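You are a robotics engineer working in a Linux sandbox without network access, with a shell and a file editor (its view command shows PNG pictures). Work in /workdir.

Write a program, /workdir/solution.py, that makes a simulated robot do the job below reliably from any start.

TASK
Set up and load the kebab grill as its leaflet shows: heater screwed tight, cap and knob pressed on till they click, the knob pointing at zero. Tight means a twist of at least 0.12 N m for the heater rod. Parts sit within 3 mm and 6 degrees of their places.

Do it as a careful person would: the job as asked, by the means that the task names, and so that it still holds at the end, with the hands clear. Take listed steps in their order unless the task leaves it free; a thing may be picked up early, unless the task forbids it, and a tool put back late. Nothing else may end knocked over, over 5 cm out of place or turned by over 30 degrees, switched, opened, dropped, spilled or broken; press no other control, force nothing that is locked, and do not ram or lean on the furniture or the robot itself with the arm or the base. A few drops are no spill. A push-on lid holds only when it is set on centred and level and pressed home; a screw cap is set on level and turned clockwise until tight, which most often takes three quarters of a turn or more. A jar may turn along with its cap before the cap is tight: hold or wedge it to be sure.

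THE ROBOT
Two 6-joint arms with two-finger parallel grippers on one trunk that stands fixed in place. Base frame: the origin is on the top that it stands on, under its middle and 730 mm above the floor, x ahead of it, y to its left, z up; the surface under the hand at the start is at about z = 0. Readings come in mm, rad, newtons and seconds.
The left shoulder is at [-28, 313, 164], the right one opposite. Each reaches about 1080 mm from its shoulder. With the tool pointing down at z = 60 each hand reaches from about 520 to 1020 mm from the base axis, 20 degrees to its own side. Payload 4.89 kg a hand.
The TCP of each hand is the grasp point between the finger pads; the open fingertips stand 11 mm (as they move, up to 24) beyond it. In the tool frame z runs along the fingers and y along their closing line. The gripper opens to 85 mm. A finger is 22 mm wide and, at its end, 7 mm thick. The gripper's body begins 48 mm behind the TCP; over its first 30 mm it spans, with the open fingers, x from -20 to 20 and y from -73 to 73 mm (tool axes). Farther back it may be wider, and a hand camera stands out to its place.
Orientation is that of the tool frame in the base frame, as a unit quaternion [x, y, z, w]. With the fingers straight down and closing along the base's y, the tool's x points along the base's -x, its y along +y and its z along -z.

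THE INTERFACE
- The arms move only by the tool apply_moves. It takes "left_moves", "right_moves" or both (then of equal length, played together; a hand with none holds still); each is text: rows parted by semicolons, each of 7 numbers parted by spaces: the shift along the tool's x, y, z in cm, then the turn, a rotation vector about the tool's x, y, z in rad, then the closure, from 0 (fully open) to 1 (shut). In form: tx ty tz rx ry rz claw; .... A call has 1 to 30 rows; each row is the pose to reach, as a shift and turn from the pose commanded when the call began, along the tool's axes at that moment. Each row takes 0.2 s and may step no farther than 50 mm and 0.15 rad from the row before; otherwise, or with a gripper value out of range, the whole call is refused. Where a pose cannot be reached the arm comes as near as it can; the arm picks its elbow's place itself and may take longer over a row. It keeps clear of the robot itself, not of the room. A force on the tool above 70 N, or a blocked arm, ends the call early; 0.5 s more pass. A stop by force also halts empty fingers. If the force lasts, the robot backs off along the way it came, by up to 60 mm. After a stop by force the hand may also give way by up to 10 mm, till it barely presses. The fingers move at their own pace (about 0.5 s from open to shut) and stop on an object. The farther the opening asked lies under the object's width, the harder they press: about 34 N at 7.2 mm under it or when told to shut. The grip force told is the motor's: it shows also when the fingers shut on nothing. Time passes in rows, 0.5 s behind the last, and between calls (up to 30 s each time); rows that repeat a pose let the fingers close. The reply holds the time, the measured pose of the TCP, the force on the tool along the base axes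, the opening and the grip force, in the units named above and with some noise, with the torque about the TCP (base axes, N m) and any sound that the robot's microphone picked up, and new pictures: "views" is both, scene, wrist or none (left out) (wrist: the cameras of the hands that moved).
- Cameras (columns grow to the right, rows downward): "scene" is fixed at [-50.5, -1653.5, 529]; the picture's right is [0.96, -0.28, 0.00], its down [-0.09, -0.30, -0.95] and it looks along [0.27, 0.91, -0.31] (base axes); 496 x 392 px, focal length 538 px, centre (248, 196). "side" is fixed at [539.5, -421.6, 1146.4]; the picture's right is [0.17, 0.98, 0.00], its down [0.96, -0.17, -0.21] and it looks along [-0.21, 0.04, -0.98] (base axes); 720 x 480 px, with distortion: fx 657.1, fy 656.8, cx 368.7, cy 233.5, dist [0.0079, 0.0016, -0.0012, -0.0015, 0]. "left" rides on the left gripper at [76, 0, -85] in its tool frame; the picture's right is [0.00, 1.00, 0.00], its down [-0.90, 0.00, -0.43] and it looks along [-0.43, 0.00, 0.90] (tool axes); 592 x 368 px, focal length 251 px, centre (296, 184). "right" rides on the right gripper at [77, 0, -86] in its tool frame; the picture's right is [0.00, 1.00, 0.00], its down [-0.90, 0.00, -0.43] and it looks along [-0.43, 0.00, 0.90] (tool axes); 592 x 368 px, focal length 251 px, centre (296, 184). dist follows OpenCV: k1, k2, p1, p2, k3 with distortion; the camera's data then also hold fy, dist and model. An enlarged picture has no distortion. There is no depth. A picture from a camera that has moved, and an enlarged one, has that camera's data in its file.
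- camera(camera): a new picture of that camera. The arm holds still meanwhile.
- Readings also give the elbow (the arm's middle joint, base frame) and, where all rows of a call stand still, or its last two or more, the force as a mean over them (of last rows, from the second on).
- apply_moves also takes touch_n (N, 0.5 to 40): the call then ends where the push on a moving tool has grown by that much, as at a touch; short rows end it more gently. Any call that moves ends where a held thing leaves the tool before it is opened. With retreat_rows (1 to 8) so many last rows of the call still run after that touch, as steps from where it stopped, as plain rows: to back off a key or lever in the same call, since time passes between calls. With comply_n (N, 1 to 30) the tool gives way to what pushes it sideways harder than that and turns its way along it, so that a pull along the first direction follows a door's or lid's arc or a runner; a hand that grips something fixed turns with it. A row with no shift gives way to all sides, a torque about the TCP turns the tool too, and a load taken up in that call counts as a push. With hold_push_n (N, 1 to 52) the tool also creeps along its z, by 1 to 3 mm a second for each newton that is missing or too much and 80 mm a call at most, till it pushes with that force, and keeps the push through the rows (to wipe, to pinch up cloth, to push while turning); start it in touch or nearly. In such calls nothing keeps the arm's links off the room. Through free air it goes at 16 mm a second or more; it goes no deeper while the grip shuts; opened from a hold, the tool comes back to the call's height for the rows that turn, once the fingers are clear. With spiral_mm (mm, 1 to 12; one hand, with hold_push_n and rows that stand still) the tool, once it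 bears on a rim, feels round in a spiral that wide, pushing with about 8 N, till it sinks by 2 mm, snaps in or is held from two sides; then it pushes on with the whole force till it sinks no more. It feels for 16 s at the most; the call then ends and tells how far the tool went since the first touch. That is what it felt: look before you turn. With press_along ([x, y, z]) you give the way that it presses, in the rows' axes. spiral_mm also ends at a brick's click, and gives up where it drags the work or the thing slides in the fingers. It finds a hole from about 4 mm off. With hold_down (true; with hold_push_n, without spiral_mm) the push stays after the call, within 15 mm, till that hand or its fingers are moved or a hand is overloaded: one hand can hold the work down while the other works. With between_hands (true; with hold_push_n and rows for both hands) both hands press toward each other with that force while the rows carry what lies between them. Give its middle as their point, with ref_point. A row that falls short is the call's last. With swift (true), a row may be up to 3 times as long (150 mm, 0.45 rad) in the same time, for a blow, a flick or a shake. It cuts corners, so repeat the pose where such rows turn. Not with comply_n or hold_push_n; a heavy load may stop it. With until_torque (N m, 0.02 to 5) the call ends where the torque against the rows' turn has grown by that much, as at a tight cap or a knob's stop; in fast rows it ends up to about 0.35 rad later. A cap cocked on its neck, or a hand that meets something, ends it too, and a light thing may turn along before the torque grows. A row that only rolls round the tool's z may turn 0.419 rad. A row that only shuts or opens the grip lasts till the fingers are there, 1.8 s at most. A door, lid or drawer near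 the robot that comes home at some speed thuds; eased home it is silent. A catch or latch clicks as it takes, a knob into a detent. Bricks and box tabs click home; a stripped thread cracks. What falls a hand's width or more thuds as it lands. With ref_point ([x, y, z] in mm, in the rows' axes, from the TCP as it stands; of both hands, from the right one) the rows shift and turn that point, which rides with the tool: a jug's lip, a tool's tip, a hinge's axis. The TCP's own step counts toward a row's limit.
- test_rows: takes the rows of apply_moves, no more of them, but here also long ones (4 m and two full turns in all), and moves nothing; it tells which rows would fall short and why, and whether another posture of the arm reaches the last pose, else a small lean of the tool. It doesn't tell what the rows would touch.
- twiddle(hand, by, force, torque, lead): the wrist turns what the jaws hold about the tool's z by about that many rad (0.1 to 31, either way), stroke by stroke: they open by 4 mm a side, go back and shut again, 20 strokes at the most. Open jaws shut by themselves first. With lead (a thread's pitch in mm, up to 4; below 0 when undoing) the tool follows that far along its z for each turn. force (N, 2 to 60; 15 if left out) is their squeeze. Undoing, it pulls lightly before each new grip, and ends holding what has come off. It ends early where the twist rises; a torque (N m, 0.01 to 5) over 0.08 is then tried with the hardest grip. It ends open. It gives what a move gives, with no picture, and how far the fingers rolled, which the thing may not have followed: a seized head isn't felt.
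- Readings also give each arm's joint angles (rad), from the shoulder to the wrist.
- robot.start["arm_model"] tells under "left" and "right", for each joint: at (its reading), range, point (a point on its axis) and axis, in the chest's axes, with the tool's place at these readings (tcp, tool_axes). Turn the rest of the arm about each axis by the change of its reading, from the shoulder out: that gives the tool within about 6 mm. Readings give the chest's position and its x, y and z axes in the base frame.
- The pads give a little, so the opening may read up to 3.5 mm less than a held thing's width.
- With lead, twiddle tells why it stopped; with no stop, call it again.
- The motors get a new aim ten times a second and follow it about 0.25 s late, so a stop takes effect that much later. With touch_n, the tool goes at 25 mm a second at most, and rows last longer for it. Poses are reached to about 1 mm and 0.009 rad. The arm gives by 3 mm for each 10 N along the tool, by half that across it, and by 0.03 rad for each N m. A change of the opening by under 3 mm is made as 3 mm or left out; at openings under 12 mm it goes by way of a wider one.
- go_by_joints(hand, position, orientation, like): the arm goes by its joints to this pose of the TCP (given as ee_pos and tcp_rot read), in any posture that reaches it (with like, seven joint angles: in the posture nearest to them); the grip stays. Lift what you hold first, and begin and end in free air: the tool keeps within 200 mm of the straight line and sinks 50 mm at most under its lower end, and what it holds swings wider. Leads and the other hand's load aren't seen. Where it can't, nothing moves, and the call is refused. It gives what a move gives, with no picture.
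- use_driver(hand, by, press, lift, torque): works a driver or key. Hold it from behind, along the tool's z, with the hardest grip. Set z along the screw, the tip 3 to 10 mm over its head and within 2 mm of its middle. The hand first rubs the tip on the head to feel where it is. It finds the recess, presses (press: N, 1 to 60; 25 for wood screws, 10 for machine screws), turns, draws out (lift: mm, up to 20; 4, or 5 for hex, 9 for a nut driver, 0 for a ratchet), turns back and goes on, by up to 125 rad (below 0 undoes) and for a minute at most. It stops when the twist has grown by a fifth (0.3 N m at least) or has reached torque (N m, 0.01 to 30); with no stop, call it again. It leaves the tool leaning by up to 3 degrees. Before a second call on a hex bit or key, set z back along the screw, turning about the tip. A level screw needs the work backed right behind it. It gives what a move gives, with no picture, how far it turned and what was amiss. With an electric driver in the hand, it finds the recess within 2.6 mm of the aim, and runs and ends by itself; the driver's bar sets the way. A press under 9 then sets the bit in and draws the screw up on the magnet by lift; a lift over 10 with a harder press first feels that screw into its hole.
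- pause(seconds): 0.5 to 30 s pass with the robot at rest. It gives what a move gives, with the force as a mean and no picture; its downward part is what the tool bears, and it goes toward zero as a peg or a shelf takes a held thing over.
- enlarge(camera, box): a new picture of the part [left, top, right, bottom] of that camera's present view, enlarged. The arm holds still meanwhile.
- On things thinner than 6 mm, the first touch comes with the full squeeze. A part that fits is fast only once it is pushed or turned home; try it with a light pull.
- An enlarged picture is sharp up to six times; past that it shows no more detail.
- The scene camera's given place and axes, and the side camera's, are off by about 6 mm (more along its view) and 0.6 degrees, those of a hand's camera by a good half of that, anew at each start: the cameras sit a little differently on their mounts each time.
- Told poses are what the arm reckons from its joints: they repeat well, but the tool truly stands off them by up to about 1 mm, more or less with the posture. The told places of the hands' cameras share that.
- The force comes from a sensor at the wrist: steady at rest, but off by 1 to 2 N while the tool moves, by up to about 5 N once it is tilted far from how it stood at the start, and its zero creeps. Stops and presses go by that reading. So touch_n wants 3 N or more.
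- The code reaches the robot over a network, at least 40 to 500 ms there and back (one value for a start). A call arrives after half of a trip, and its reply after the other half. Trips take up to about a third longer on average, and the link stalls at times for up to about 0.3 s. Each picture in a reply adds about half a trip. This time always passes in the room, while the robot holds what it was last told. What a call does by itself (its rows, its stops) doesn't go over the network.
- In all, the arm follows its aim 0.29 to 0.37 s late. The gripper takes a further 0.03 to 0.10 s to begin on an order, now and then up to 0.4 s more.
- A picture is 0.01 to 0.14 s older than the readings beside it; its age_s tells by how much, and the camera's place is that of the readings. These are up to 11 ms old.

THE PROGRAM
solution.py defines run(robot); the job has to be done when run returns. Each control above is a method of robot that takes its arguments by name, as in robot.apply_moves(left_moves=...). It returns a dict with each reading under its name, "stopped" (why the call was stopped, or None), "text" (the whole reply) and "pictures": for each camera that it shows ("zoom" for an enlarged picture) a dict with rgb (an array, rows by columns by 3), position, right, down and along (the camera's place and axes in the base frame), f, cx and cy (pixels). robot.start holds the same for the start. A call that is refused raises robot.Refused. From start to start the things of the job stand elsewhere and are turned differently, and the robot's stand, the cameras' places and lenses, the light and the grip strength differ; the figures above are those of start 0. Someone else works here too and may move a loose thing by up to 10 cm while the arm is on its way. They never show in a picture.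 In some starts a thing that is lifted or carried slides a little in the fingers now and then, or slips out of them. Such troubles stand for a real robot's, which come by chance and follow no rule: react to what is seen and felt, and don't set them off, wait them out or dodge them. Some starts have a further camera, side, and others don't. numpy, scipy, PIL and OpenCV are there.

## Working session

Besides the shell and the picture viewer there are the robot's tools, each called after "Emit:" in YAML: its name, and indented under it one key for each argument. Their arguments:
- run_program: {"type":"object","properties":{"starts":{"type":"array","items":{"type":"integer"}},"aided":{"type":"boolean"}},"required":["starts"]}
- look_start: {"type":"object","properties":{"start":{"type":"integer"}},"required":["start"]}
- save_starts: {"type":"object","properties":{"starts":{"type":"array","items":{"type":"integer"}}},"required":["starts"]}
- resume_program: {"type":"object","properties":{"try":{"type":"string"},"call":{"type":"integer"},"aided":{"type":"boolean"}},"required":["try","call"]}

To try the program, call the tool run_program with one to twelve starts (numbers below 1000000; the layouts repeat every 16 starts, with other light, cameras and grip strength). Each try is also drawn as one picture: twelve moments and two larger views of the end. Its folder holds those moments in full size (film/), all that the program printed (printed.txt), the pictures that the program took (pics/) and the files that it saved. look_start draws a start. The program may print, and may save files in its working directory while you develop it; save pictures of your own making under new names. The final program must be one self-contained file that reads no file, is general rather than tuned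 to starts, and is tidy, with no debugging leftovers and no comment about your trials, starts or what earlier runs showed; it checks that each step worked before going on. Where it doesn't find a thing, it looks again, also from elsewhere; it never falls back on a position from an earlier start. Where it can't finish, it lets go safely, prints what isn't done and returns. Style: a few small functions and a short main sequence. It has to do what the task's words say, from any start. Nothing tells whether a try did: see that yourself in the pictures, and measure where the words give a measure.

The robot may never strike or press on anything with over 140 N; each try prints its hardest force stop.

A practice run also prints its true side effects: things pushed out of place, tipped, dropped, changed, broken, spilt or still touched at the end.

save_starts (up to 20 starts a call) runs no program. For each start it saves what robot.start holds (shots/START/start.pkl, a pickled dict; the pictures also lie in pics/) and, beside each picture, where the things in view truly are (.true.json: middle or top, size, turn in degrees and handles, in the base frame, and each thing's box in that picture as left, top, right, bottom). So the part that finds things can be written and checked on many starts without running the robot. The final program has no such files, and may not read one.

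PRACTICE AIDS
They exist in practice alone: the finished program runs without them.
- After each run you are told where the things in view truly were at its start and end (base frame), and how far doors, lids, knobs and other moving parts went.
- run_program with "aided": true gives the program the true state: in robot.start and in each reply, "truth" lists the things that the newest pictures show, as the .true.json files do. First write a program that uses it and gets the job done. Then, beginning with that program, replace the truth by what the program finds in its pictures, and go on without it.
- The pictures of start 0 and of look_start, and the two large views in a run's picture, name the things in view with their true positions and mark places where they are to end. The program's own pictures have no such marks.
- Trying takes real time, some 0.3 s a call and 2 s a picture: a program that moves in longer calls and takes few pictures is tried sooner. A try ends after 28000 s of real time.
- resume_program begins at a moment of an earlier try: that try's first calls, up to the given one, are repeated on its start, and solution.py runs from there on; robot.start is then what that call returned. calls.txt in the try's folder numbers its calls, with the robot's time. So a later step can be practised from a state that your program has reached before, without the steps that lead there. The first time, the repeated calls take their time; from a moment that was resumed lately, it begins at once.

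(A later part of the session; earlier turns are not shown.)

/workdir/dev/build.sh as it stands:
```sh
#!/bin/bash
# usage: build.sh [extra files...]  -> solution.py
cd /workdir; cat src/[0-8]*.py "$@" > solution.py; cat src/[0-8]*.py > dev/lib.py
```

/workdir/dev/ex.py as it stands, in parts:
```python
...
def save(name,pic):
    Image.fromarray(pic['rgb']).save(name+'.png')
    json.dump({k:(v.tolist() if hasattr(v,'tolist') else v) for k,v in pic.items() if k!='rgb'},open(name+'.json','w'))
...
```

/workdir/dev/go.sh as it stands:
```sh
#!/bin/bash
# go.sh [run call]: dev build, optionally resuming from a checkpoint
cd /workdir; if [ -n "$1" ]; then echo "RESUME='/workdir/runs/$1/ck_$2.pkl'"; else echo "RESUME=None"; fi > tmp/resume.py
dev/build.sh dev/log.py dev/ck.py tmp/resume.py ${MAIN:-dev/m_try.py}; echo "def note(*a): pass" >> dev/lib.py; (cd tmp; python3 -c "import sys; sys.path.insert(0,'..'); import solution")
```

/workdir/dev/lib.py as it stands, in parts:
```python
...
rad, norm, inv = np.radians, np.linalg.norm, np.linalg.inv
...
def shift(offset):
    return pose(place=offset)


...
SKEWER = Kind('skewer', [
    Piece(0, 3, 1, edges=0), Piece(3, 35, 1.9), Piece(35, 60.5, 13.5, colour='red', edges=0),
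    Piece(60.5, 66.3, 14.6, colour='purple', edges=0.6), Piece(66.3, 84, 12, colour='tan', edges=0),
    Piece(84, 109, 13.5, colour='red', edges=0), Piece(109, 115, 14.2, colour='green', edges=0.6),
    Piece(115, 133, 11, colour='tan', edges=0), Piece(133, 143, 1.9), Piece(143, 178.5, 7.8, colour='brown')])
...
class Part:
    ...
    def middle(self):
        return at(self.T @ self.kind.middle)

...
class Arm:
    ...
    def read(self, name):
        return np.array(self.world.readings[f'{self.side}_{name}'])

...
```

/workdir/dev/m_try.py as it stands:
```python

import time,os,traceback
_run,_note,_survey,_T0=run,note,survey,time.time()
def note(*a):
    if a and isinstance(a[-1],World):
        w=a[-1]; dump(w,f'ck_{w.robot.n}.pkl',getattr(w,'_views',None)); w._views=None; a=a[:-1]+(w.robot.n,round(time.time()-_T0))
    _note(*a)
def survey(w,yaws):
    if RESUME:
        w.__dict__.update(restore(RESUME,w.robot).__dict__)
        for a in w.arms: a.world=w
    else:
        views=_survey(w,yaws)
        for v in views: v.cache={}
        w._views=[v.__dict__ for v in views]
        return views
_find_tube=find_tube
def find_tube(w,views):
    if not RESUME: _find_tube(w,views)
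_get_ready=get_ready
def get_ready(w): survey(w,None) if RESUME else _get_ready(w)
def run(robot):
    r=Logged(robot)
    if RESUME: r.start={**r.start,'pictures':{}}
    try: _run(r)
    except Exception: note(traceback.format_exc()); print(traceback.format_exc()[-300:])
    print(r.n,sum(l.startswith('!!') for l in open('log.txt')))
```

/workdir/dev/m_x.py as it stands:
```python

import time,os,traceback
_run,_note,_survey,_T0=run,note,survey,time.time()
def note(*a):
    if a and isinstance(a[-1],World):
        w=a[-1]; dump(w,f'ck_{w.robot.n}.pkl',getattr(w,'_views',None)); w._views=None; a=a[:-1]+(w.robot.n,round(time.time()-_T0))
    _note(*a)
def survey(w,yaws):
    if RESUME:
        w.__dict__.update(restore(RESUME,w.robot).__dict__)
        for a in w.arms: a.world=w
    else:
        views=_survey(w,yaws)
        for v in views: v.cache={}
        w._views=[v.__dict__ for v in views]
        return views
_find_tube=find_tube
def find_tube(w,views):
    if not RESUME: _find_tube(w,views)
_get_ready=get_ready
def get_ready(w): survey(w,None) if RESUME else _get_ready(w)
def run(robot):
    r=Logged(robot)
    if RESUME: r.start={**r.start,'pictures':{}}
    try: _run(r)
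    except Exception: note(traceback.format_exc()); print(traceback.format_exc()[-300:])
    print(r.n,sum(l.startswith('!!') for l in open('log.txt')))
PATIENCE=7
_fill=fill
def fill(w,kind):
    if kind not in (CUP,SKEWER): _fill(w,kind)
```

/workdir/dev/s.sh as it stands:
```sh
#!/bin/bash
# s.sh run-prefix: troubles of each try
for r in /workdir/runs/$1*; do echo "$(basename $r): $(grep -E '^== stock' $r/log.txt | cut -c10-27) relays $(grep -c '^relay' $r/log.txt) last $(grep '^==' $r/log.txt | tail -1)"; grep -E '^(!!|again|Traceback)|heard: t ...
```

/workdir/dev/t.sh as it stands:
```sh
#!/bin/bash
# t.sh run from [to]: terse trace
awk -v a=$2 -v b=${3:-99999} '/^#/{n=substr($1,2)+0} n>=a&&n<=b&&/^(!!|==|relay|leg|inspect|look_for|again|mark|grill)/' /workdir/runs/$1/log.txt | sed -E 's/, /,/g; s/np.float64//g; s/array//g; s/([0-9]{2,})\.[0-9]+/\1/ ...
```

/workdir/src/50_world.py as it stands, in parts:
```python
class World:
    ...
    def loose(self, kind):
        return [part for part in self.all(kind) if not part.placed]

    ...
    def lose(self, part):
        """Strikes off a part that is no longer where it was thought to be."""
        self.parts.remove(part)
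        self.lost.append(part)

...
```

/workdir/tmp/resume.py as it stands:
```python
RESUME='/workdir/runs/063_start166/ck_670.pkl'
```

```bash
cd /workdir/dev; cp m_try.py m_x.py; cat >> m_x.py <<'E'
def get_ready(w):
    survey(w,None); w.left.closure=1-w.left.read('opening')/85
    p=min(w.loose(SKEWER),key=lambda p:norm(p.middle[:2]-(100,-70))); note('lose',p.middle); p.T=shift((450,-162,230)-p.middle)@p.T; w.lose(p)
def make_room(w): pass
E
MAIN=dev/m_x.py ./go.sh 063_start166 670
```

```text
(no output)
```

Emit:
resume_program:
  try: "063_start166"
  call: 672

```text
start 166: the program ran to its end; ended at 3131 s after 555 calls; force stops 0; side effects: none; picture: runs/064_start166/film.png
truly, at the start (base frame, mm): grill base middle [343.0, -145.0, 38.0], turned -90.0 degrees; drip cup middle [122.0, 48.0, 9.0], turned -44.0 degrees; lamb skewer middle [395.0, -484.0, 15.0], turned -43.0 degrees; drip cup middle [150.0, -79.0, 9.0], turned 180.0 degrees; lamb skewer middle [159.0, -282.0, 15.0], turned 107.0 degrees; drip cup middle [330.0, 320.0, 9.0], turned 6.0 degrees; lamb skewer middle [278.0, -584.0, 24.0], turned -138.0 degrees; drip cup middle [297.0, 138.0, 19.0], turned -32.0 degrees; lamb skewer middle [160.0, -173.0, 15.0], turned -19.0 degrees; drip cup middle [289.0, 235.0, 19.0], turned -76.0 degrees; lamb skewer middle [276.0, -258.0, 41.0], turned 142.0 degrees; drip cup middle [102.0, 146.0, 9.0], turned 72.0 degrees; lamb skewer middle [426.0, -345.0, 15.0], turned 159.0 degrees; drip cup middle [113.0, 266.0, 9.0], turned 48.0 degrees; lamb skewer middle [330.0, -468.0, 25.0], turned 113.0 degrees; drip cup middle [481.0, 305.0, 9.0], turned -66.0 degrees
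truly, at the end (base frame, mm): grill base middle [342.0, -144.0, 38.0], turned -91.0 degrees; drip cup middle [404.0, -76.0, 59.0], turned 93.0 degrees; lamb skewer middle [310.0, -117.0, 139.0], turned -34.0 degrees; drip cup middle [443.0, -117.0, 59.0], turned -118.0 degrees; lamb skewer middle [445.0, -176.0, 139.0], turned -110.0 degrees; drip cup middle [346.0, -212.0, 59.0], turned -51.0 degrees; lamb skewer middle [400.0, -216.0, 139.0], turned -105.0 degrees; drip cup middle [443.0, -173.0, 59.0], turned 74.0 degrees; lamb skewer middle [344.0, -209.0, 139.0], turned 80.0 degrees; drip cup middle [402.0, -212.0, 59.0], turned -90.0 degrees; lamb skewer middle [308.0, -168.0, 139.0], turned 125.0 degrees; drip cup middle [347.0, -76.0, 59.0], turned -122.0 degrees; lamb skewer middle [446.0, -113.0, 139.0], turned 180.0 degrees; drip cup middle [306.0, -172.0, 59.0], turned -147.0 degrees; lamb skewer middle [346.0, -79.0, 139.0], turned 111.0 degrees; drip cup middle [307.0, -115.0, 59.0], turned -103.0 degrees
The grill is set up and loaded.
555 4
```

```bash
cd /workdir/dev; ./s.sh 064; W=2500 ./t.sh 064_start166 0; grep "^lose" ../runs/064_start166/log.txt
```

```text
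064_start166: [1, 1, 1, 8, 1, 7] relays 9 last == knob 0 552 2291
32 no way to move skewer;76 left HELD held thing left tool;220 skewer is not in hand;#316 THUD;316 right HELD held thing left tool;

== stock [1,1,1,8,1,7] 0 1244;look_for sk [450,-162,0];inspect? sk [497,-158,26] 0.2 [498,-156,14] 0.4;look_for knob [484,5.3,0];inspect? knob [465,7.8,3.3] 0.7 [465,7.9,0] 0.8;i sk [498,-156,14] [0,1,0] 0.4;INF;!! 32 no way to move the sk;== sk 6 32 1299;grill 0.4 [0.7,0.9,0] 0.3;i sk [73,-308,14] [0.9,0.2,0] 0.3;INF;relay 7.2 left [-0.9,0.2,0] [52,-99,14] [0.8,0.5,0];i sk [54,-100,14] [0.8,0.5,0] 0.4;leg 2.8 left [-0.6,0.1,-0.7] 30;!! 76 the left arm was held up: stopped in row 12 (left hand): the held thing left the tool; the commanded pose is now the measured one;== sk 6 76 1381;grill 0.4 [0.8,0.9,0] 0.2;look_for sk [253,-53,0];inspect? sk [176,-86,17] 0.3 [176,-87,14] 0.3;i sk [176,-86,14] [0.9,0.4,0] 0.3;INF;relay 12 right [-0.9,0.2,0] [160,-83,14] [0,1,0];i sk [161,-85,14] [0,1,0] 0.4;leg 2 right [-0.6,0,-0.7] 30;== sk 5 147 1521;i sk [247,-503,24] [0.9,0.4,0] 0.4;INF;relay 6.2 right [-0.7,0.4,-0.4] [204,-72,14] [-0.5,0.8,0];i sk [202,-73,14] [-0.5,0.8,0] 0.4;leg 3.7 right [-0.6,-0.1,-0.7] 30;== sk 4 202 1621;i sk [333,-550,14] [0.6,0.7,0] 0.4;INF;relay 7.7 right [-0.9,-0.2,0] [504,-247,14] [-0.5,-0.8,0];!! 220 the sk is not in the hand;== sk 4 220 1654;grill 0.4 [0.5,0.3,0] 0;look_for sk [395,-486,0];inspect? sk [336,-551,15] 0.3 [335,-551,14] 0.4;i sk [335,-551,14] [0.6,0.7,0] 0.4;INF;relay 8.6 right [-0.9,-0.2,0] [160,-114,14] [0,1,0];i sk [162,-111,14] [0,1,0] 0.4;leg 1.9 right [-0.6,0,-0.7] 30;== sk 3 295 1782;i sk [339,-650,24] [-0.6,0.7,0] 0.4;INF;relay 14 right [-0.8,0.5,0] [160,-113,14] [0,1,0];!! 316 the right arm was held up: stopped in row 18 (right hand):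 the held thing left the tool; the commanded pose is now the measured one;== sk 3 316 1822;grill 0.4 [0.5,0,0] -0.1;look_for sk [215,103,0];inspect? sk [123,36,27] 0.3 [121,31,14] 0.4;i sk [120,31,14] [0.2,-0.9,0] 0.4;INF;relay 6.2 left [-0.9,0,-0.4] [52,-99,14] [0.8,0.5,0];i sk [53,-99,14] [0.8,0.5,0] 0.3;leg 1.5 left [-0.6,0,-0.7] 30;== sk 2 391 1963;i sk [499,-157,14] [0,1,0] 0.3;INF;relay 18 left [-0.8,0.2,-0.4] [160,154,14] [0,-1,0];i sk [159,154,14] [0,-1,0] 0.4;leg 3.2 left [-0.6,-0.1,-0.7] 30;== sk 1 452 2078;i sk [566,229,14] [-0.5,-0.8,0] 0.4;INF;relay 6.8 left [-0.9,0,-0.4] [160,215,14] [0,-1,0];i sk [156,214,14] [0,-1,0] 0.4;leg 2.4 left [-0.6,0,-0.7] 30;== sk 0 510 2176;i knob [465,7.6,0] [0,0,1] 0.7;leg 5.6 left [0.1,0.2,-0.9] 44;mark 0.7;== knob 0 552 2291;

lose [129.48, -55.43, 14.6]
```

```bash
cd /workdir/dev; python3 final.py /workdir/solution.py; cp ../solution.py ../tmp/final_0200.py; cp -r ../src ../tmp/src_0200; cd ../tmp; python3 -c "import sys; sys.path.insert(0,'..'); import solution; print(solution.run)"; grep -n "open(\|pickle\|note\|print(" ../solution.py; sed -n '/^def verify/,/^def next_part/p;/^def fill/,/^def stand_clear/p' ../solution.py
```

```text
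2050 lines
<function run at 0x7f56ee73aac0>
2045:        print(f'Stopped: {error}.')
2049:    print(f'Not in place: {missing}.' if missing else 'The grill is set up and loaded.')
def verify(world, sightings):
    """Takes in the missing parts that also show from close by, and strikes off what was thought to be there."""
    for sighting in (sighting for sighting in sightings if world.missing(sighting.kind)):
        with suppress(Trouble):
            kind, views = sighting.kind, close_views(world, sighting)[0]
            part = fit_closely(world, sighting, views)
            if part.score < STOCK[kind][1] * (1.4 if kind.clear else 1) or overlap(part, world.rivals(kind, views)):
                world.mirages.append(sighting)
                continue
            for other in [other for other in world.parts if overlap(part, [other])]:
                world.lose(other)
            world.parts.append(part)
            world.map_room()


def look_for(world, kind, hints, most):
    """Searches the table for missing parts in so many places at most: those near the hints, and the less searched."""
    def visits(place):
        return sum(norm(place - other) < 60 for sought, other in world.searched if sought is kind)

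    hints = np.multiply(hints, (1, 1, 0))
    places = [*hints, *grid(np.arange(60, 600, 170), world.grill.middle[1] + np.arange(-660, 700, 220), [0])]
    for middle in sorted(places, key=lambda p: norm(p - hints, axis=1).min() + 150 * visits(p))[:most]:
        if not world.missing(kind):
            return
        with suppress(Trouble):
            views = world.look(middle, 380, [600], wish=from_aside(visits(middle)))
            box = middle[:2] + [[-190], [190]]
            verify(world, detect(kind, views, box, world.rivals(kind, views), 2, world.credit))
        world.searched.append((kind, middle))


def next_part(world, kind):
def fill(world, kind):
    """Fills all seats of a kind; after a trouble it tidies up and goes on, unless many moves have filled none."""
    idle, trouble = 0, None
    while open_seats(world, kind):
        left = len(open_seats(world, kind))
        try:
            if trouble:
                empty_hands(world)
                check_grill(world)
            trouble = None
            advance(world, kind)
        except Trouble as error:
            trouble = error
        idle = 0 if len(open_seats(world, kind)) < left else idle + (1 if world.loose(kind) else 4)
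        if idle > PATIENCE:
            raise trouble or Trouble(f'no {kind.name} gets to its seat')


def stand_clear(world):
```

Emit:
run_program:
  starts: [167,169,171,173,182,192]

```text
start 167: the program ran to its end; ended at 2468 s after 1119 calls; force stops 0; side effects: none; picture: runs/065_start167/film.png
truly, at the start (base frame, mm): grill base middle [349.0, -499.0, 38.0], turned -89.0 degrees; drip cup middle [237.0, -325.0, 19.0], turned 90.0 degrees; lamb skewer middle [162.0, -908.0, 15.0], turned -98.0 degrees; drip cup middle [332.0, -340.0, 19.0], turned 94.0 degrees; lamb skewer middle [225.0, -781.0, 29.0], turned 142.0 degrees; drip cup middle [333.0, -22.0, 9.0], turned 110.0 degrees; lamb skewer middle [365.0, -830.0, 15.0], turned 173.0 degrees; drip cup middle [317.0, -198.0, 19.0], turned -27.0 degrees; lamb skewer middle [176.0, -754.0, 32.0], turned 120.0 degrees; drip cup middle [528.0, -137.0, 9.0], turned -79.0 degrees; lamb skewer middle [361.0, -726.0, 21.0], turned -45.0 degrees; drip cup middle [460.0, -43.0, 9.0], turned -16.0 degrees; lamb skewer middle [118.0, -707.0, 15.0], turned 20.0 degrees; drip cup middle [211.0, -140.0, 19.0], turned 148.0 degrees; lamb skewer middle [430.0, -726.0, 15.0], turned -23.0 degrees; drip cup middle [333.0, -100.0, 19.0], turned -3.0 degrees
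truly, at the end (base frame, mm): grill base middle [351.0, -489.0, 38.0], turned -111.0 degrees; drip cup middle [455.0, -499.0, 59.0], turned 86.0 degrees; lamb skewer middle [378.0, -431.0, 139.0], turned -2.0 degrees; drip cup middle [435.0, -551.0, 59.0], turned -77.0 degrees; lamb skewer middle [436.0, -446.0, 139.0], turned 60.0 degrees; drip cup middle [327.0, -451.0, 59.0], turned 34.0 degrees; lamb skewer middle [327.0, -551.0, 139.0], turned -63.0 degrees; drip cup middle [383.0, -575.0, 59.0], turned 91.0 degrees; lamb skewer middle [458.0, -502.0, 139.0], turned 45.0 degrees; drip cup middle [432.0, -448.0, 59.0], turned -128.0 degrees; lamb skewer middle [439.0, -551.0, 139.0], turned -51.0 degrees; drip cup middle [307.0, -503.0, 59.0], turned -22.0 degrees; lamb skewer middle [311.0, -504.0, 139.0], turned 131.0 degrees; drip cup middle [331.0, -555.0, 59.0], turned -140.0 degrees; lamb skewer middle [381.0, -572.0, 139.0], turned 144.0 degrees; drip cup middle [378.0, -427.0, 59.0], turned -141.0 degrees
The grill is set up and loaded.

start 169: the program ran to its end; ended at 2438 s after 1142 calls; force stops 0; side effects: none; picture: runs/065_start169/film.png
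truly, at the start (base frame, mm): grill base middle [342.0, -495.0, 38.0], turned -90.0 degrees; drip cup middle [237.0, -325.0, 19.0], turned 90.0 degrees; lamb skewer middle [293.0, -948.0, 15.0], turned -70.0 degrees; drip cup middle [335.0, -336.0, 19.0], turned -170.0 degrees; lamb skewer middle [183.0, -858.0, 21.0], turned -132.0 degrees; drip cup middle [88.0, -191.0, 9.0], turned -100.0 degrees; lamb skewer middle [185.0, -568.0, 15.0], turned -139.0 degrees; drip cup middle [451.0, -11.0, 9.0], turned 27.0 degrees; lamb skewer middle [260.0, -830.0, 25.0], turned 80.0 degrees; drip cup middle [342.0, -23.0, 9.0], turned -54.0 degrees; lamb skewer middle [382.0, -777.0, 19.0], turned 128.0 degrees; drip cup middle [313.0, -182.0, 19.0], turned 90.0 degrees; lamb skewer middle [417.0, -710.0, 15.0], turned 121.0 degrees; drip cup middle [148.0, -312.0, 9.0], turned -113.0 degrees; lamb skewer middle [89.0, -624.0, 15.0], turned -154.0 degrees; drip cup middle [131.0, -86.0, 9.0], turned 108.0 degrees
truly, at the end (base frame, mm): grill base middle [346.0, -482.0, 38.0], turned -111.0 degrees; drip cup middle [450.0, -491.0, 59.0], turned 68.0 degrees; lamb skewer middle [325.0, -551.0, 139.0], turned -114.0 degrees; drip cup middle [430.0, -545.0, 59.0], turned 21.0 degrees; lamb skewer middle [319.0, -444.0, 139.0], turned -12.0 degrees; drip cup middle [326.0, -547.0, 59.0], turned 37.0 degrees; lamb skewer middle [435.0, -544.0, 139.0], turned 93.0 degrees; drip cup middle [323.0, -443.0, 59.0], turned -66.0 degrees; lamb skewer middle [305.0, -499.0, 139.0], turned 23.0 degrees; drip cup middle [375.0, -419.0, 59.0], turned 165.0 degrees; lamb skewer middle [379.0, -571.0, 139.0], turned 94.0 degrees; drip cup middle [427.0, -439.0, 59.0], turned 57.0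 degrees; lamb skewer middle [376.0, -423.0, 139.0], turned -42.0 degrees; drip cup middle [379.0, -567.0, 59.0], turned 112.0 degrees; lamb skewer middle [453.0, -489.0, 139.0], turned 9.0 degrees; drip cup middle [303.0, -496.0, 59.0], turned 30.0 degrees
The grill is set up and loaded.

start 171: the program ran to its end; ended at 2699 s after 1104 calls; force stops 0; side effects: none; picture: runs/065_start171/film.png
truly, at the start (base frame, mm): grill base middle [309.0, -85.0, 38.0], turned -89.0 degrees; drip cup middle [237.0, 75.0, 19.0], turned 90.0 degrees; lamb skewer middle [476.0, -190.0, 15.0], turned 152.0 degrees; drip cup middle [312.0, 195.0, 19.0], turned -23.0 degrees; lamb skewer middle [453.0, -350.0, 15.0], turned 4.0 degrees; drip cup middle [349.0, 373.0, 9.0], turned 120.0 degrees; lamb skewer middle [406.0, -304.0, 15.0], turned 162.0 degrees; drip cup middle [130.0, 139.0, 9.0], turned -90.0 degrees; lamb skewer middle [185.0, -274.0, 15.0], turned -10.0 degrees; drip cup middle [310.0, 287.0, 19.0], turned -18.0 degrees; lamb skewer middle [253.0, -544.0, 15.0], turned -94.0 degrees; drip cup middle [524.0, 340.0, 9.0], turned -61.0 degrees; lamb skewer middle [248.0, -176.0, 15.0], turned 66.0 degrees; drip cup middle [237.0, 289.0, 19.0], turned 90.0 degrees; lamb skewer middle [361.0, -394.0, 30.0], turned 129.0 degrees; drip cup middle [108.0, 240.0, 9.0], turned 117.0 degrees
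truly, at the end (base frame, mm): grill base middle [309.0, -85.0, 38.0], turned -89.0 degrees; drip cup middle [410.0, -56.0, 59.0], turned -56.0 degrees; lamb skewer middle [315.0, -149.0, 139.0], turned 132.0 degrees; drip cup middle [370.0, -16.0, 59.0], turned -110.0 degrees; lamb skewer middle [411.0, -111.0, 139.0], turned 91.0 degrees; drip cup middle [315.0, -153.0, 59.0], turned 45.0 degrees; lamb skewer middle [367.0, -154.0, 139.0], turned 40.0 degrees; drip cup middle [411.0, -111.0, 59.0], turned -103.0 degrees; lamb skewer middle [367.0, -19.0, 139.0], turned 40.0 degrees; drip cup middle [312.0, -17.0, 59.0], turned -164.0 degrees; lamb skewer middle [276.0, -54.0, 139.0], turned 90.0 degrees; drip cup middle [274.0, -113.0, 59.0], turned -150.0 degrees; lamb skewer middle [411.0, -59.0, 139.0], turned -23.0 degrees; drip cup middle [371.0, -153.0, 59.0], turned 60.0 degrees; lamb skewer middle [314.0, -20.0, 139.0], turned 33.0 degrees; drip cup middle [273.0, -56.0, 59.0], turned 93.0 degrees
The grill is set up and loaded.

start 173: the program ran to its end; ended at 2871 s after 1361 calls; force stops 0; side effects: none; picture: runs/065_start173/film.png
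truly, at the start (base frame, mm): grill base middle [357.0, -391.0, 38.0], turned -89.0 degrees; drip cup middle [105.0, -84.0, 9.0], turned -33.0 degrees; lamb skewer middle [384.0, -603.0, 15.0], turned -177.0 degrees; drip cup middle [313.0, -225.0, 19.0], turned 90.0 degrees; lamb skewer middle [375.0, -810.0, 18.0], turned 144.0 degrees; drip cup middle [291.0, -153.0, 19.0], turned -91.0 degrees; lamb skewer middle [410.0, -705.0, 17.0], turned -61.0 degrees; drip cup middle [274.0, -68.0, 19.0], turned 71.0 degrees; lamb skewer middle [434.0, -575.0, 15.0], turned 32.0 degrees; drip cup middle [101.0, 5.0, 9.0], turned -110.0 degrees; lamb skewer middle [172.0, -462.0, 15.0], turned -6.0 degrees; drip cup middle [167.0, -324.0, 9.0], turned -81.0 degrees; lamb skewer middle [195.0, -646.0, 15.0], turned -19.0 degrees; drip cup middle [67.0, -260.0, 9.0], turned 157.0 degrees; lamb skewer middle [301.0, -622.0, 32.0], turned 142.0 degrees; drip cup middle [431.0, 62.0, 9.0], turned -125.0 degrees
truly, at the end (base frame, mm): grill base middle [359.0, -393.0, 38.0], turned -87.0 degrees; drip cup middle [360.0, -324.0, 59.0], turned 76.0 degrees; lamb skewer middle [460.0, -417.0, 139.0], turned -136.0 degrees; drip cup middle [461.0, -417.0, 59.0], turned 17.0 degrees; lamb skewer middle [365.0, -458.0, 139.0], turned 32.0 degrees; drip cup middle [423.0, -459.0, 59.0], turned 6.0 degrees; lamb skewer middle [419.0, -461.0, 139.0], turned 152.0 degrees; drip cup middle [416.0, -323.0, 59.0], turned -14.0 degrees; lamb skewer middle [463.0, -360.0, 139.0], turned 46.0 degrees; drip cup middle [321.0, -366.0, 59.0], turned -31.0 degrees; lamb skewer middle [312.0, -442.0, 130.0], turned 155.0 degrees; drip cup middle [459.0, -360.0, 59.0], turned -29.0 degrees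; lamb skewer middle [363.0, -328.0, 139.0], turned 18.0 degrees; drip cup middle [366.0, -461.0, 59.0], turned 17.0 degrees; lamb skewer middle [420.0, -324.0, 139.0], turned -18.0 degrees; drip cup middle [324.0, -423.0, 59.0], turned -117.0 degrees
Stopped: a skewer was not found.
Not in place: 1 x skewer, 1 x knob.

start 182: the program ran to its end; ended at 2536 s after 1119 calls; force stops 0; side effects: none; picture: runs/065_start182/film.png
truly, at the start (base frame, mm): grill base middle [342.0, -145.0, 38.0], turned -90.0 degrees; drip cup middle [122.0, 48.0, 9.0], turned -44.0 degrees; lamb skewer middle [395.0, -484.0, 15.0], turned -43.0 degrees; drip cup middle [150.0, -79.0, 9.0], turned 180.0 degrees; lamb skewer middle [159.0, -282.0, 15.0], turned 107.0 degrees; drip cup middle [330.0, 320.0, 9.0], turned 6.0 degrees; lamb skewer middle [278.0, -584.0, 24.0], turned -138.0 degrees; drip cup middle [297.0, 138.0, 19.0], turned -32.0 degrees; lamb skewer middle [160.0, -173.0, 15.0], turned -19.0 degrees; drip cup middle [289.0, 235.0, 19.0], turned -76.0 degrees; lamb skewer middle [276.0, -258.0, 41.0], turned 142.0 degrees; drip cup middle [103.0, 146.0, 9.0], turned 72.0 degrees; lamb skewer middle [426.0, -345.0, 15.0], turned 158.0 degrees; drip cup middle [113.0, 266.0, 9.0], turned 48.0 degrees; lamb skewer middle [330.0, -468.0, 25.0], turned 113.0 degrees; drip cup middle [481.0, 305.0, 9.0], turned -67.0 degrees
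truly, at the end (base frame, mm): grill base middle [343.0, -145.0, 38.0], turned -90.0 degrees; drip cup middle [404.0, -76.0, 59.0], turned 1.0 degrees; lamb skewer middle [405.0, -217.0, 139.0], turned 87.0 degrees; drip cup middle [444.0, -116.0, 59.0], turned 136.0 degrees; lamb skewer middle [350.0, -74.0, 139.0], turned 90.0 degrees; drip cup middle [347.0, -213.0, 59.0], turned -69.0 degrees; lamb skewer middle [310.0, -169.0, 139.0], turned 159.0 degrees; drip cup middle [444.0, -172.0, 59.0], turned 105.0 degrees; lamb skewer middle [446.0, -176.0, 139.0], turned 104.0 degrees; drip cup middle [403.0, -213.0, 59.0], turned -89.0 degrees; lamb skewer middle [352.0, -214.0, 139.0], turned 13.0 degrees; drip cup middle [347.0, -77.0, 59.0], turned -104.0 degrees; lamb skewer middle [444.0, -116.0, 139.0], turned -180.0 degrees; drip cup middle [307.0, -174.0, 59.0], turned -87.0 degrees; lamb skewer middle [309.0, -116.0, 139.0], turned 75.0 degrees; drip cup middle [307.0, -116.0, 59.0], turned -109.0 degrees
The grill is set up and loaded.

start 192: the program ran to its end; ended at 3073 s after 1195 calls; force stops 0; side effects: none; picture: runs/065_start192/film.png
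truly, at the start (base frame, mm): grill base middle [333.0, -430.0, 38.0], turned -92.0 degrees; drip cup middle [240.0, -243.0, 19.0], turned 90.0 degrees; lamb skewer middle [145.0, -753.0, 17.0], turned 135.0 degrees; drip cup middle [481.0, 47.0, 9.0], turned 11.0 degrees; lamb skewer middle [357.0, -692.0, 16.0], turned -149.0 degrees; drip cup middle [41.0, -205.0, 9.0], turned 142.0 degrees; lamb skewer middle [225.0, -494.0, 35.0], turned -116.0 degrees; drip cup middle [320.0, -188.0, 19.0], turned -97.0 degrees; lamb skewer middle [254.0, -531.0, 40.0], turned 6.0 degrees; drip cup middle [240.0, -100.0, 19.0], turned 90.0 degrees; lamb skewer middle [168.0, -674.0, 22.0], turned 126.0 degrees; drip cup middle [316.0, -101.0, 19.0], turned 90.0 degrees; lamb skewer middle [473.0, -596.0, 15.0], turned -34.0 degrees; drip cup middle [155.0, -206.0, 9.0], turned 5.0 degrees; lamb skewer middle [143.0, -564.0, 15.0], turned 25.0 degrees; drip cup middle [218.0, -24.0, 19.0], turned -119.0 degrees
truly, at the end (base frame, mm): grill base middle [333.0, -429.0, 38.0], turned -93.0 degrees; drip cup middle [432.0, -462.0, 59.0], turned 30.0 degrees; lamb skewer middle [299.0, -396.0, 139.0], turned 27.0 degrees; drip cup middle [296.0, -455.0, 59.0], turned 42.0 degrees; lamb skewer middle [332.0, -502.0, 139.0], turned 12.0 degrees; drip cup middle [340.0, -361.0, 59.0], turned -93.0 degrees; lamb skewer middle [393.0, -503.0, 139.0], turned 97.0 degrees; drip cup middle [434.0, -405.0, 59.0], turned -173.0 degrees; lamb skewer middle [299.0, -453.0, 139.0], turned -140.0 degrees; drip cup middle [334.0, -497.0, 59.0], turned 174.0 degrees; lamb skewer middle [437.0, -402.0, 139.0], turned -24.0 degrees; drip cup middle [397.0, -364.0, 59.0], turned -28.0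 degrees; lamb skewer middle [339.0, -357.0, 139.0], turned 156.0 degrees; drip cup middle [391.0, -500.0, 59.0], turned 152.0 degrees; lamb skewer middle [395.0, -368.0, 139.0], turned 12.0 degrees; drip cup middle [299.0, -399.0, 59.0], turned 87.0 degrees
The grill is set up and loaded.
```

```bash
cd /workdir/runs/065_start173; ls | head; ls pics | wc -l; wc -l calls.txt; sed -n '1,3p' calls.txt | cut -c1-250; grep -n -i "thud\|left the tool\|stopped" calls.txt | cut -c1-200 | tail -20
```

```text
calls.txt
film
film.png
pics
printed.txt
solution.py
588
1361 calls.txt
1 1.6 s apply_moves
2 3.2 s apply_moves
3 4.8 s apply_moves
```

View /workdir/runs/065_start173/film.png

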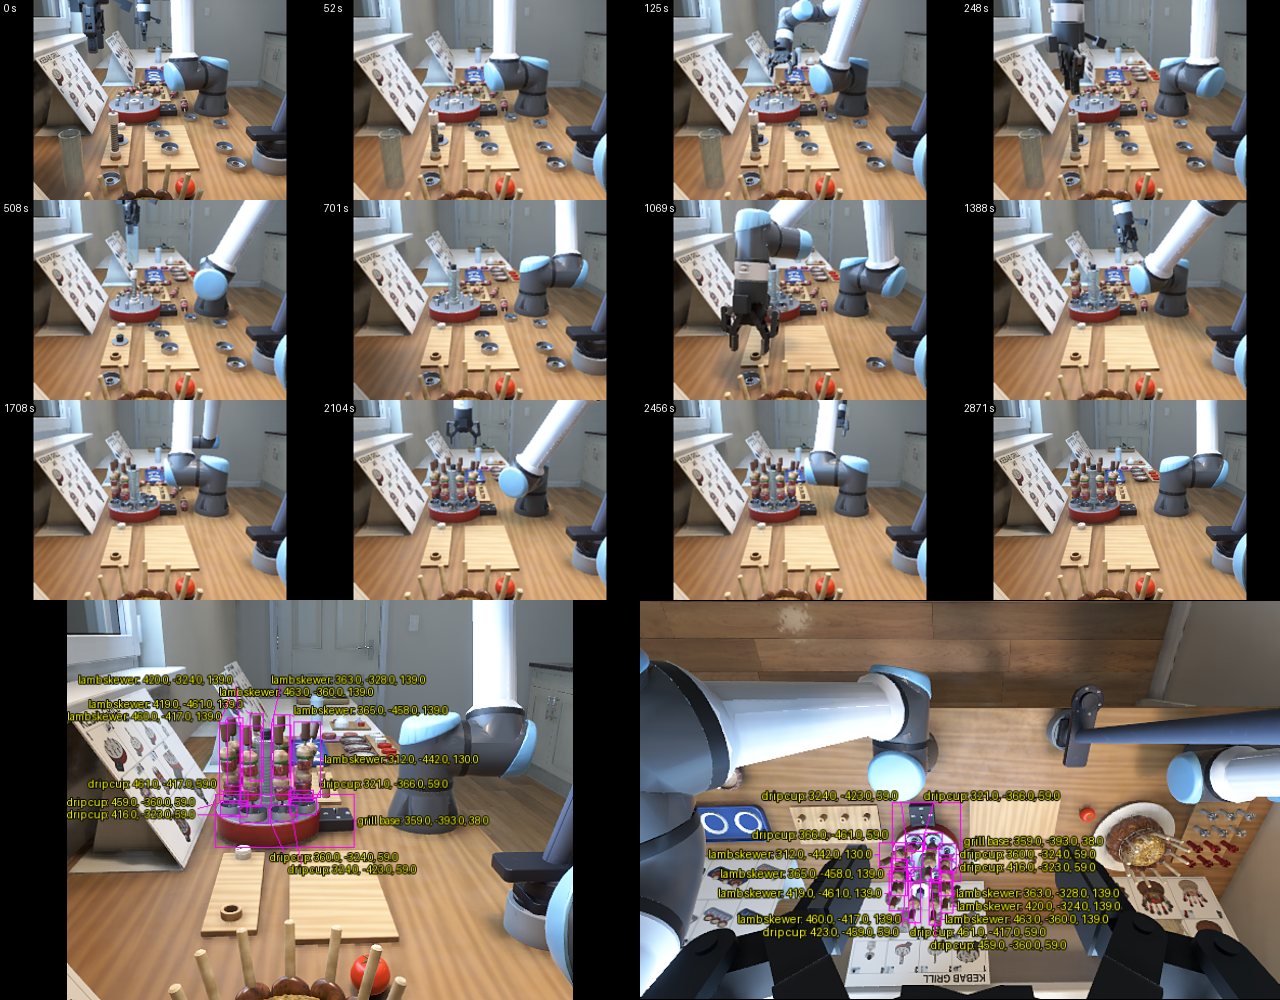

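```bash
cd /workdir/dev; cat > sheet.py <<'E'
import sys,glob,json,numpy as np,cv2
from PIL import Image
run,a,b=sys.argv[1],int(sys.argv[2]),int(sys.argv[3]); W=int(sys.argv[4]) if len(sys.argv)>4 else 250; H=W*368//592; cols=1500//W
calls=[int(l.split()[0]) for l in open(f'/workdir/runs/{run}/calls.txt') if l.split()[-1] in('enlarge','camera')]
fs=sorted(glob.glob(f'/workdir/runs/{run}/pics/*.png'),key=lambda s:int(s.split('/')[-1].split('_')[0])); fs=fs[len(fs)-len(calls):]
ims=[]
for c,fn in zip(calls,fs):
    if a<=c<=b:
        im=cv2.resize(np.array(Image.open(fn).convert('RGB')),(W,H),interpolation=cv2.INTER_AREA); cv2.putText(im,str(c),(4,14),0,0.5,(255,255,0),1); ims.append(im)
rows=-(-len(ims)//cols); m=np.zeros((rows*H,cols*W,3),np.uint8)
for k,im in enumerate(ims): m[k//cols*H:k//cols*H+H,k%cols*W:k%cols*W+W]=im
Image.fromarray(m).save('/workdir/tmp/m.png'); print(len(ims))
E
python3 sheet.py 065_start173 840 1040
```

```text
55
```

View /workdir/tmp/m.png

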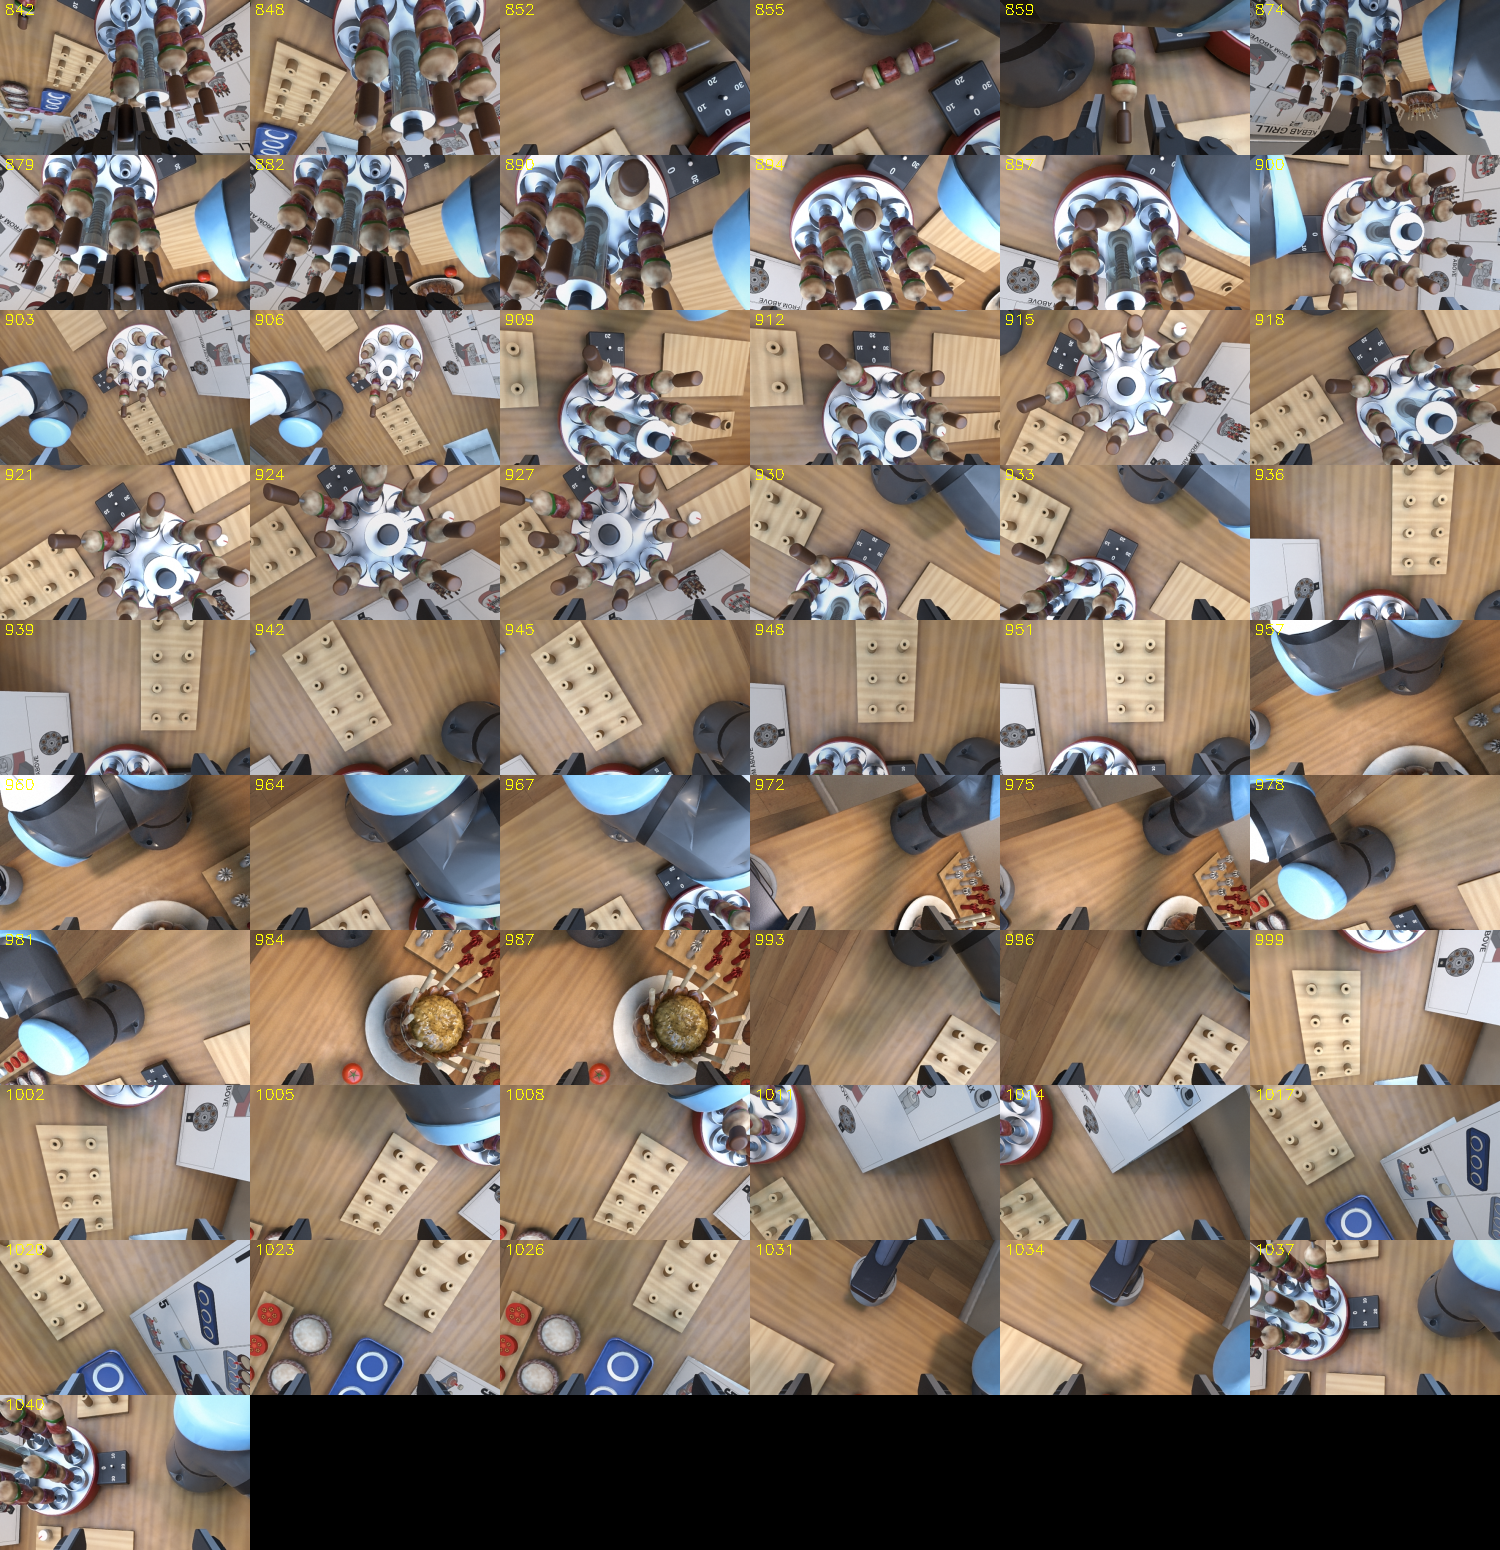

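```bash
cd /workdir/dev; sed -n '866,892p' ../runs/065_start173/calls.txt | tr '\n' ';'; python3 sheet.py 065_start173 870 900 500
```

```text
866 1971.4 s apply_moves;867 1973.8 s apply_moves;868 1975.4 s apply_moves;869 1980.2 s apply_moves;870 1984.1 s apply_moves;871 1986.3 s apply_moves;872 1987.9 s apply_moves;873 1989.1 s pause;874 1989.2 s enlarge;875 1991.9 s apply_moves;876 1992.9 s apply_moves;877 1993.9 s apply_moves;878 1995.0 s pause;879 1995.2 s enlarge;880 1997.3 s apply_moves;881 1998.4 s pause;882 1998.5 s enlarge;883 2000.6 s apply_moves;884 2001.6 s apply_moves;885 2002.6 s apply_moves;886 2007.2 s apply_moves;887 2008.3 s apply_moves;888 2010.5 s apply_moves;889 2011.7 s pause;890 2011.8 s enlarge;891 2014.4 s apply_moves;892 2015.8 s apply_moves;7
```

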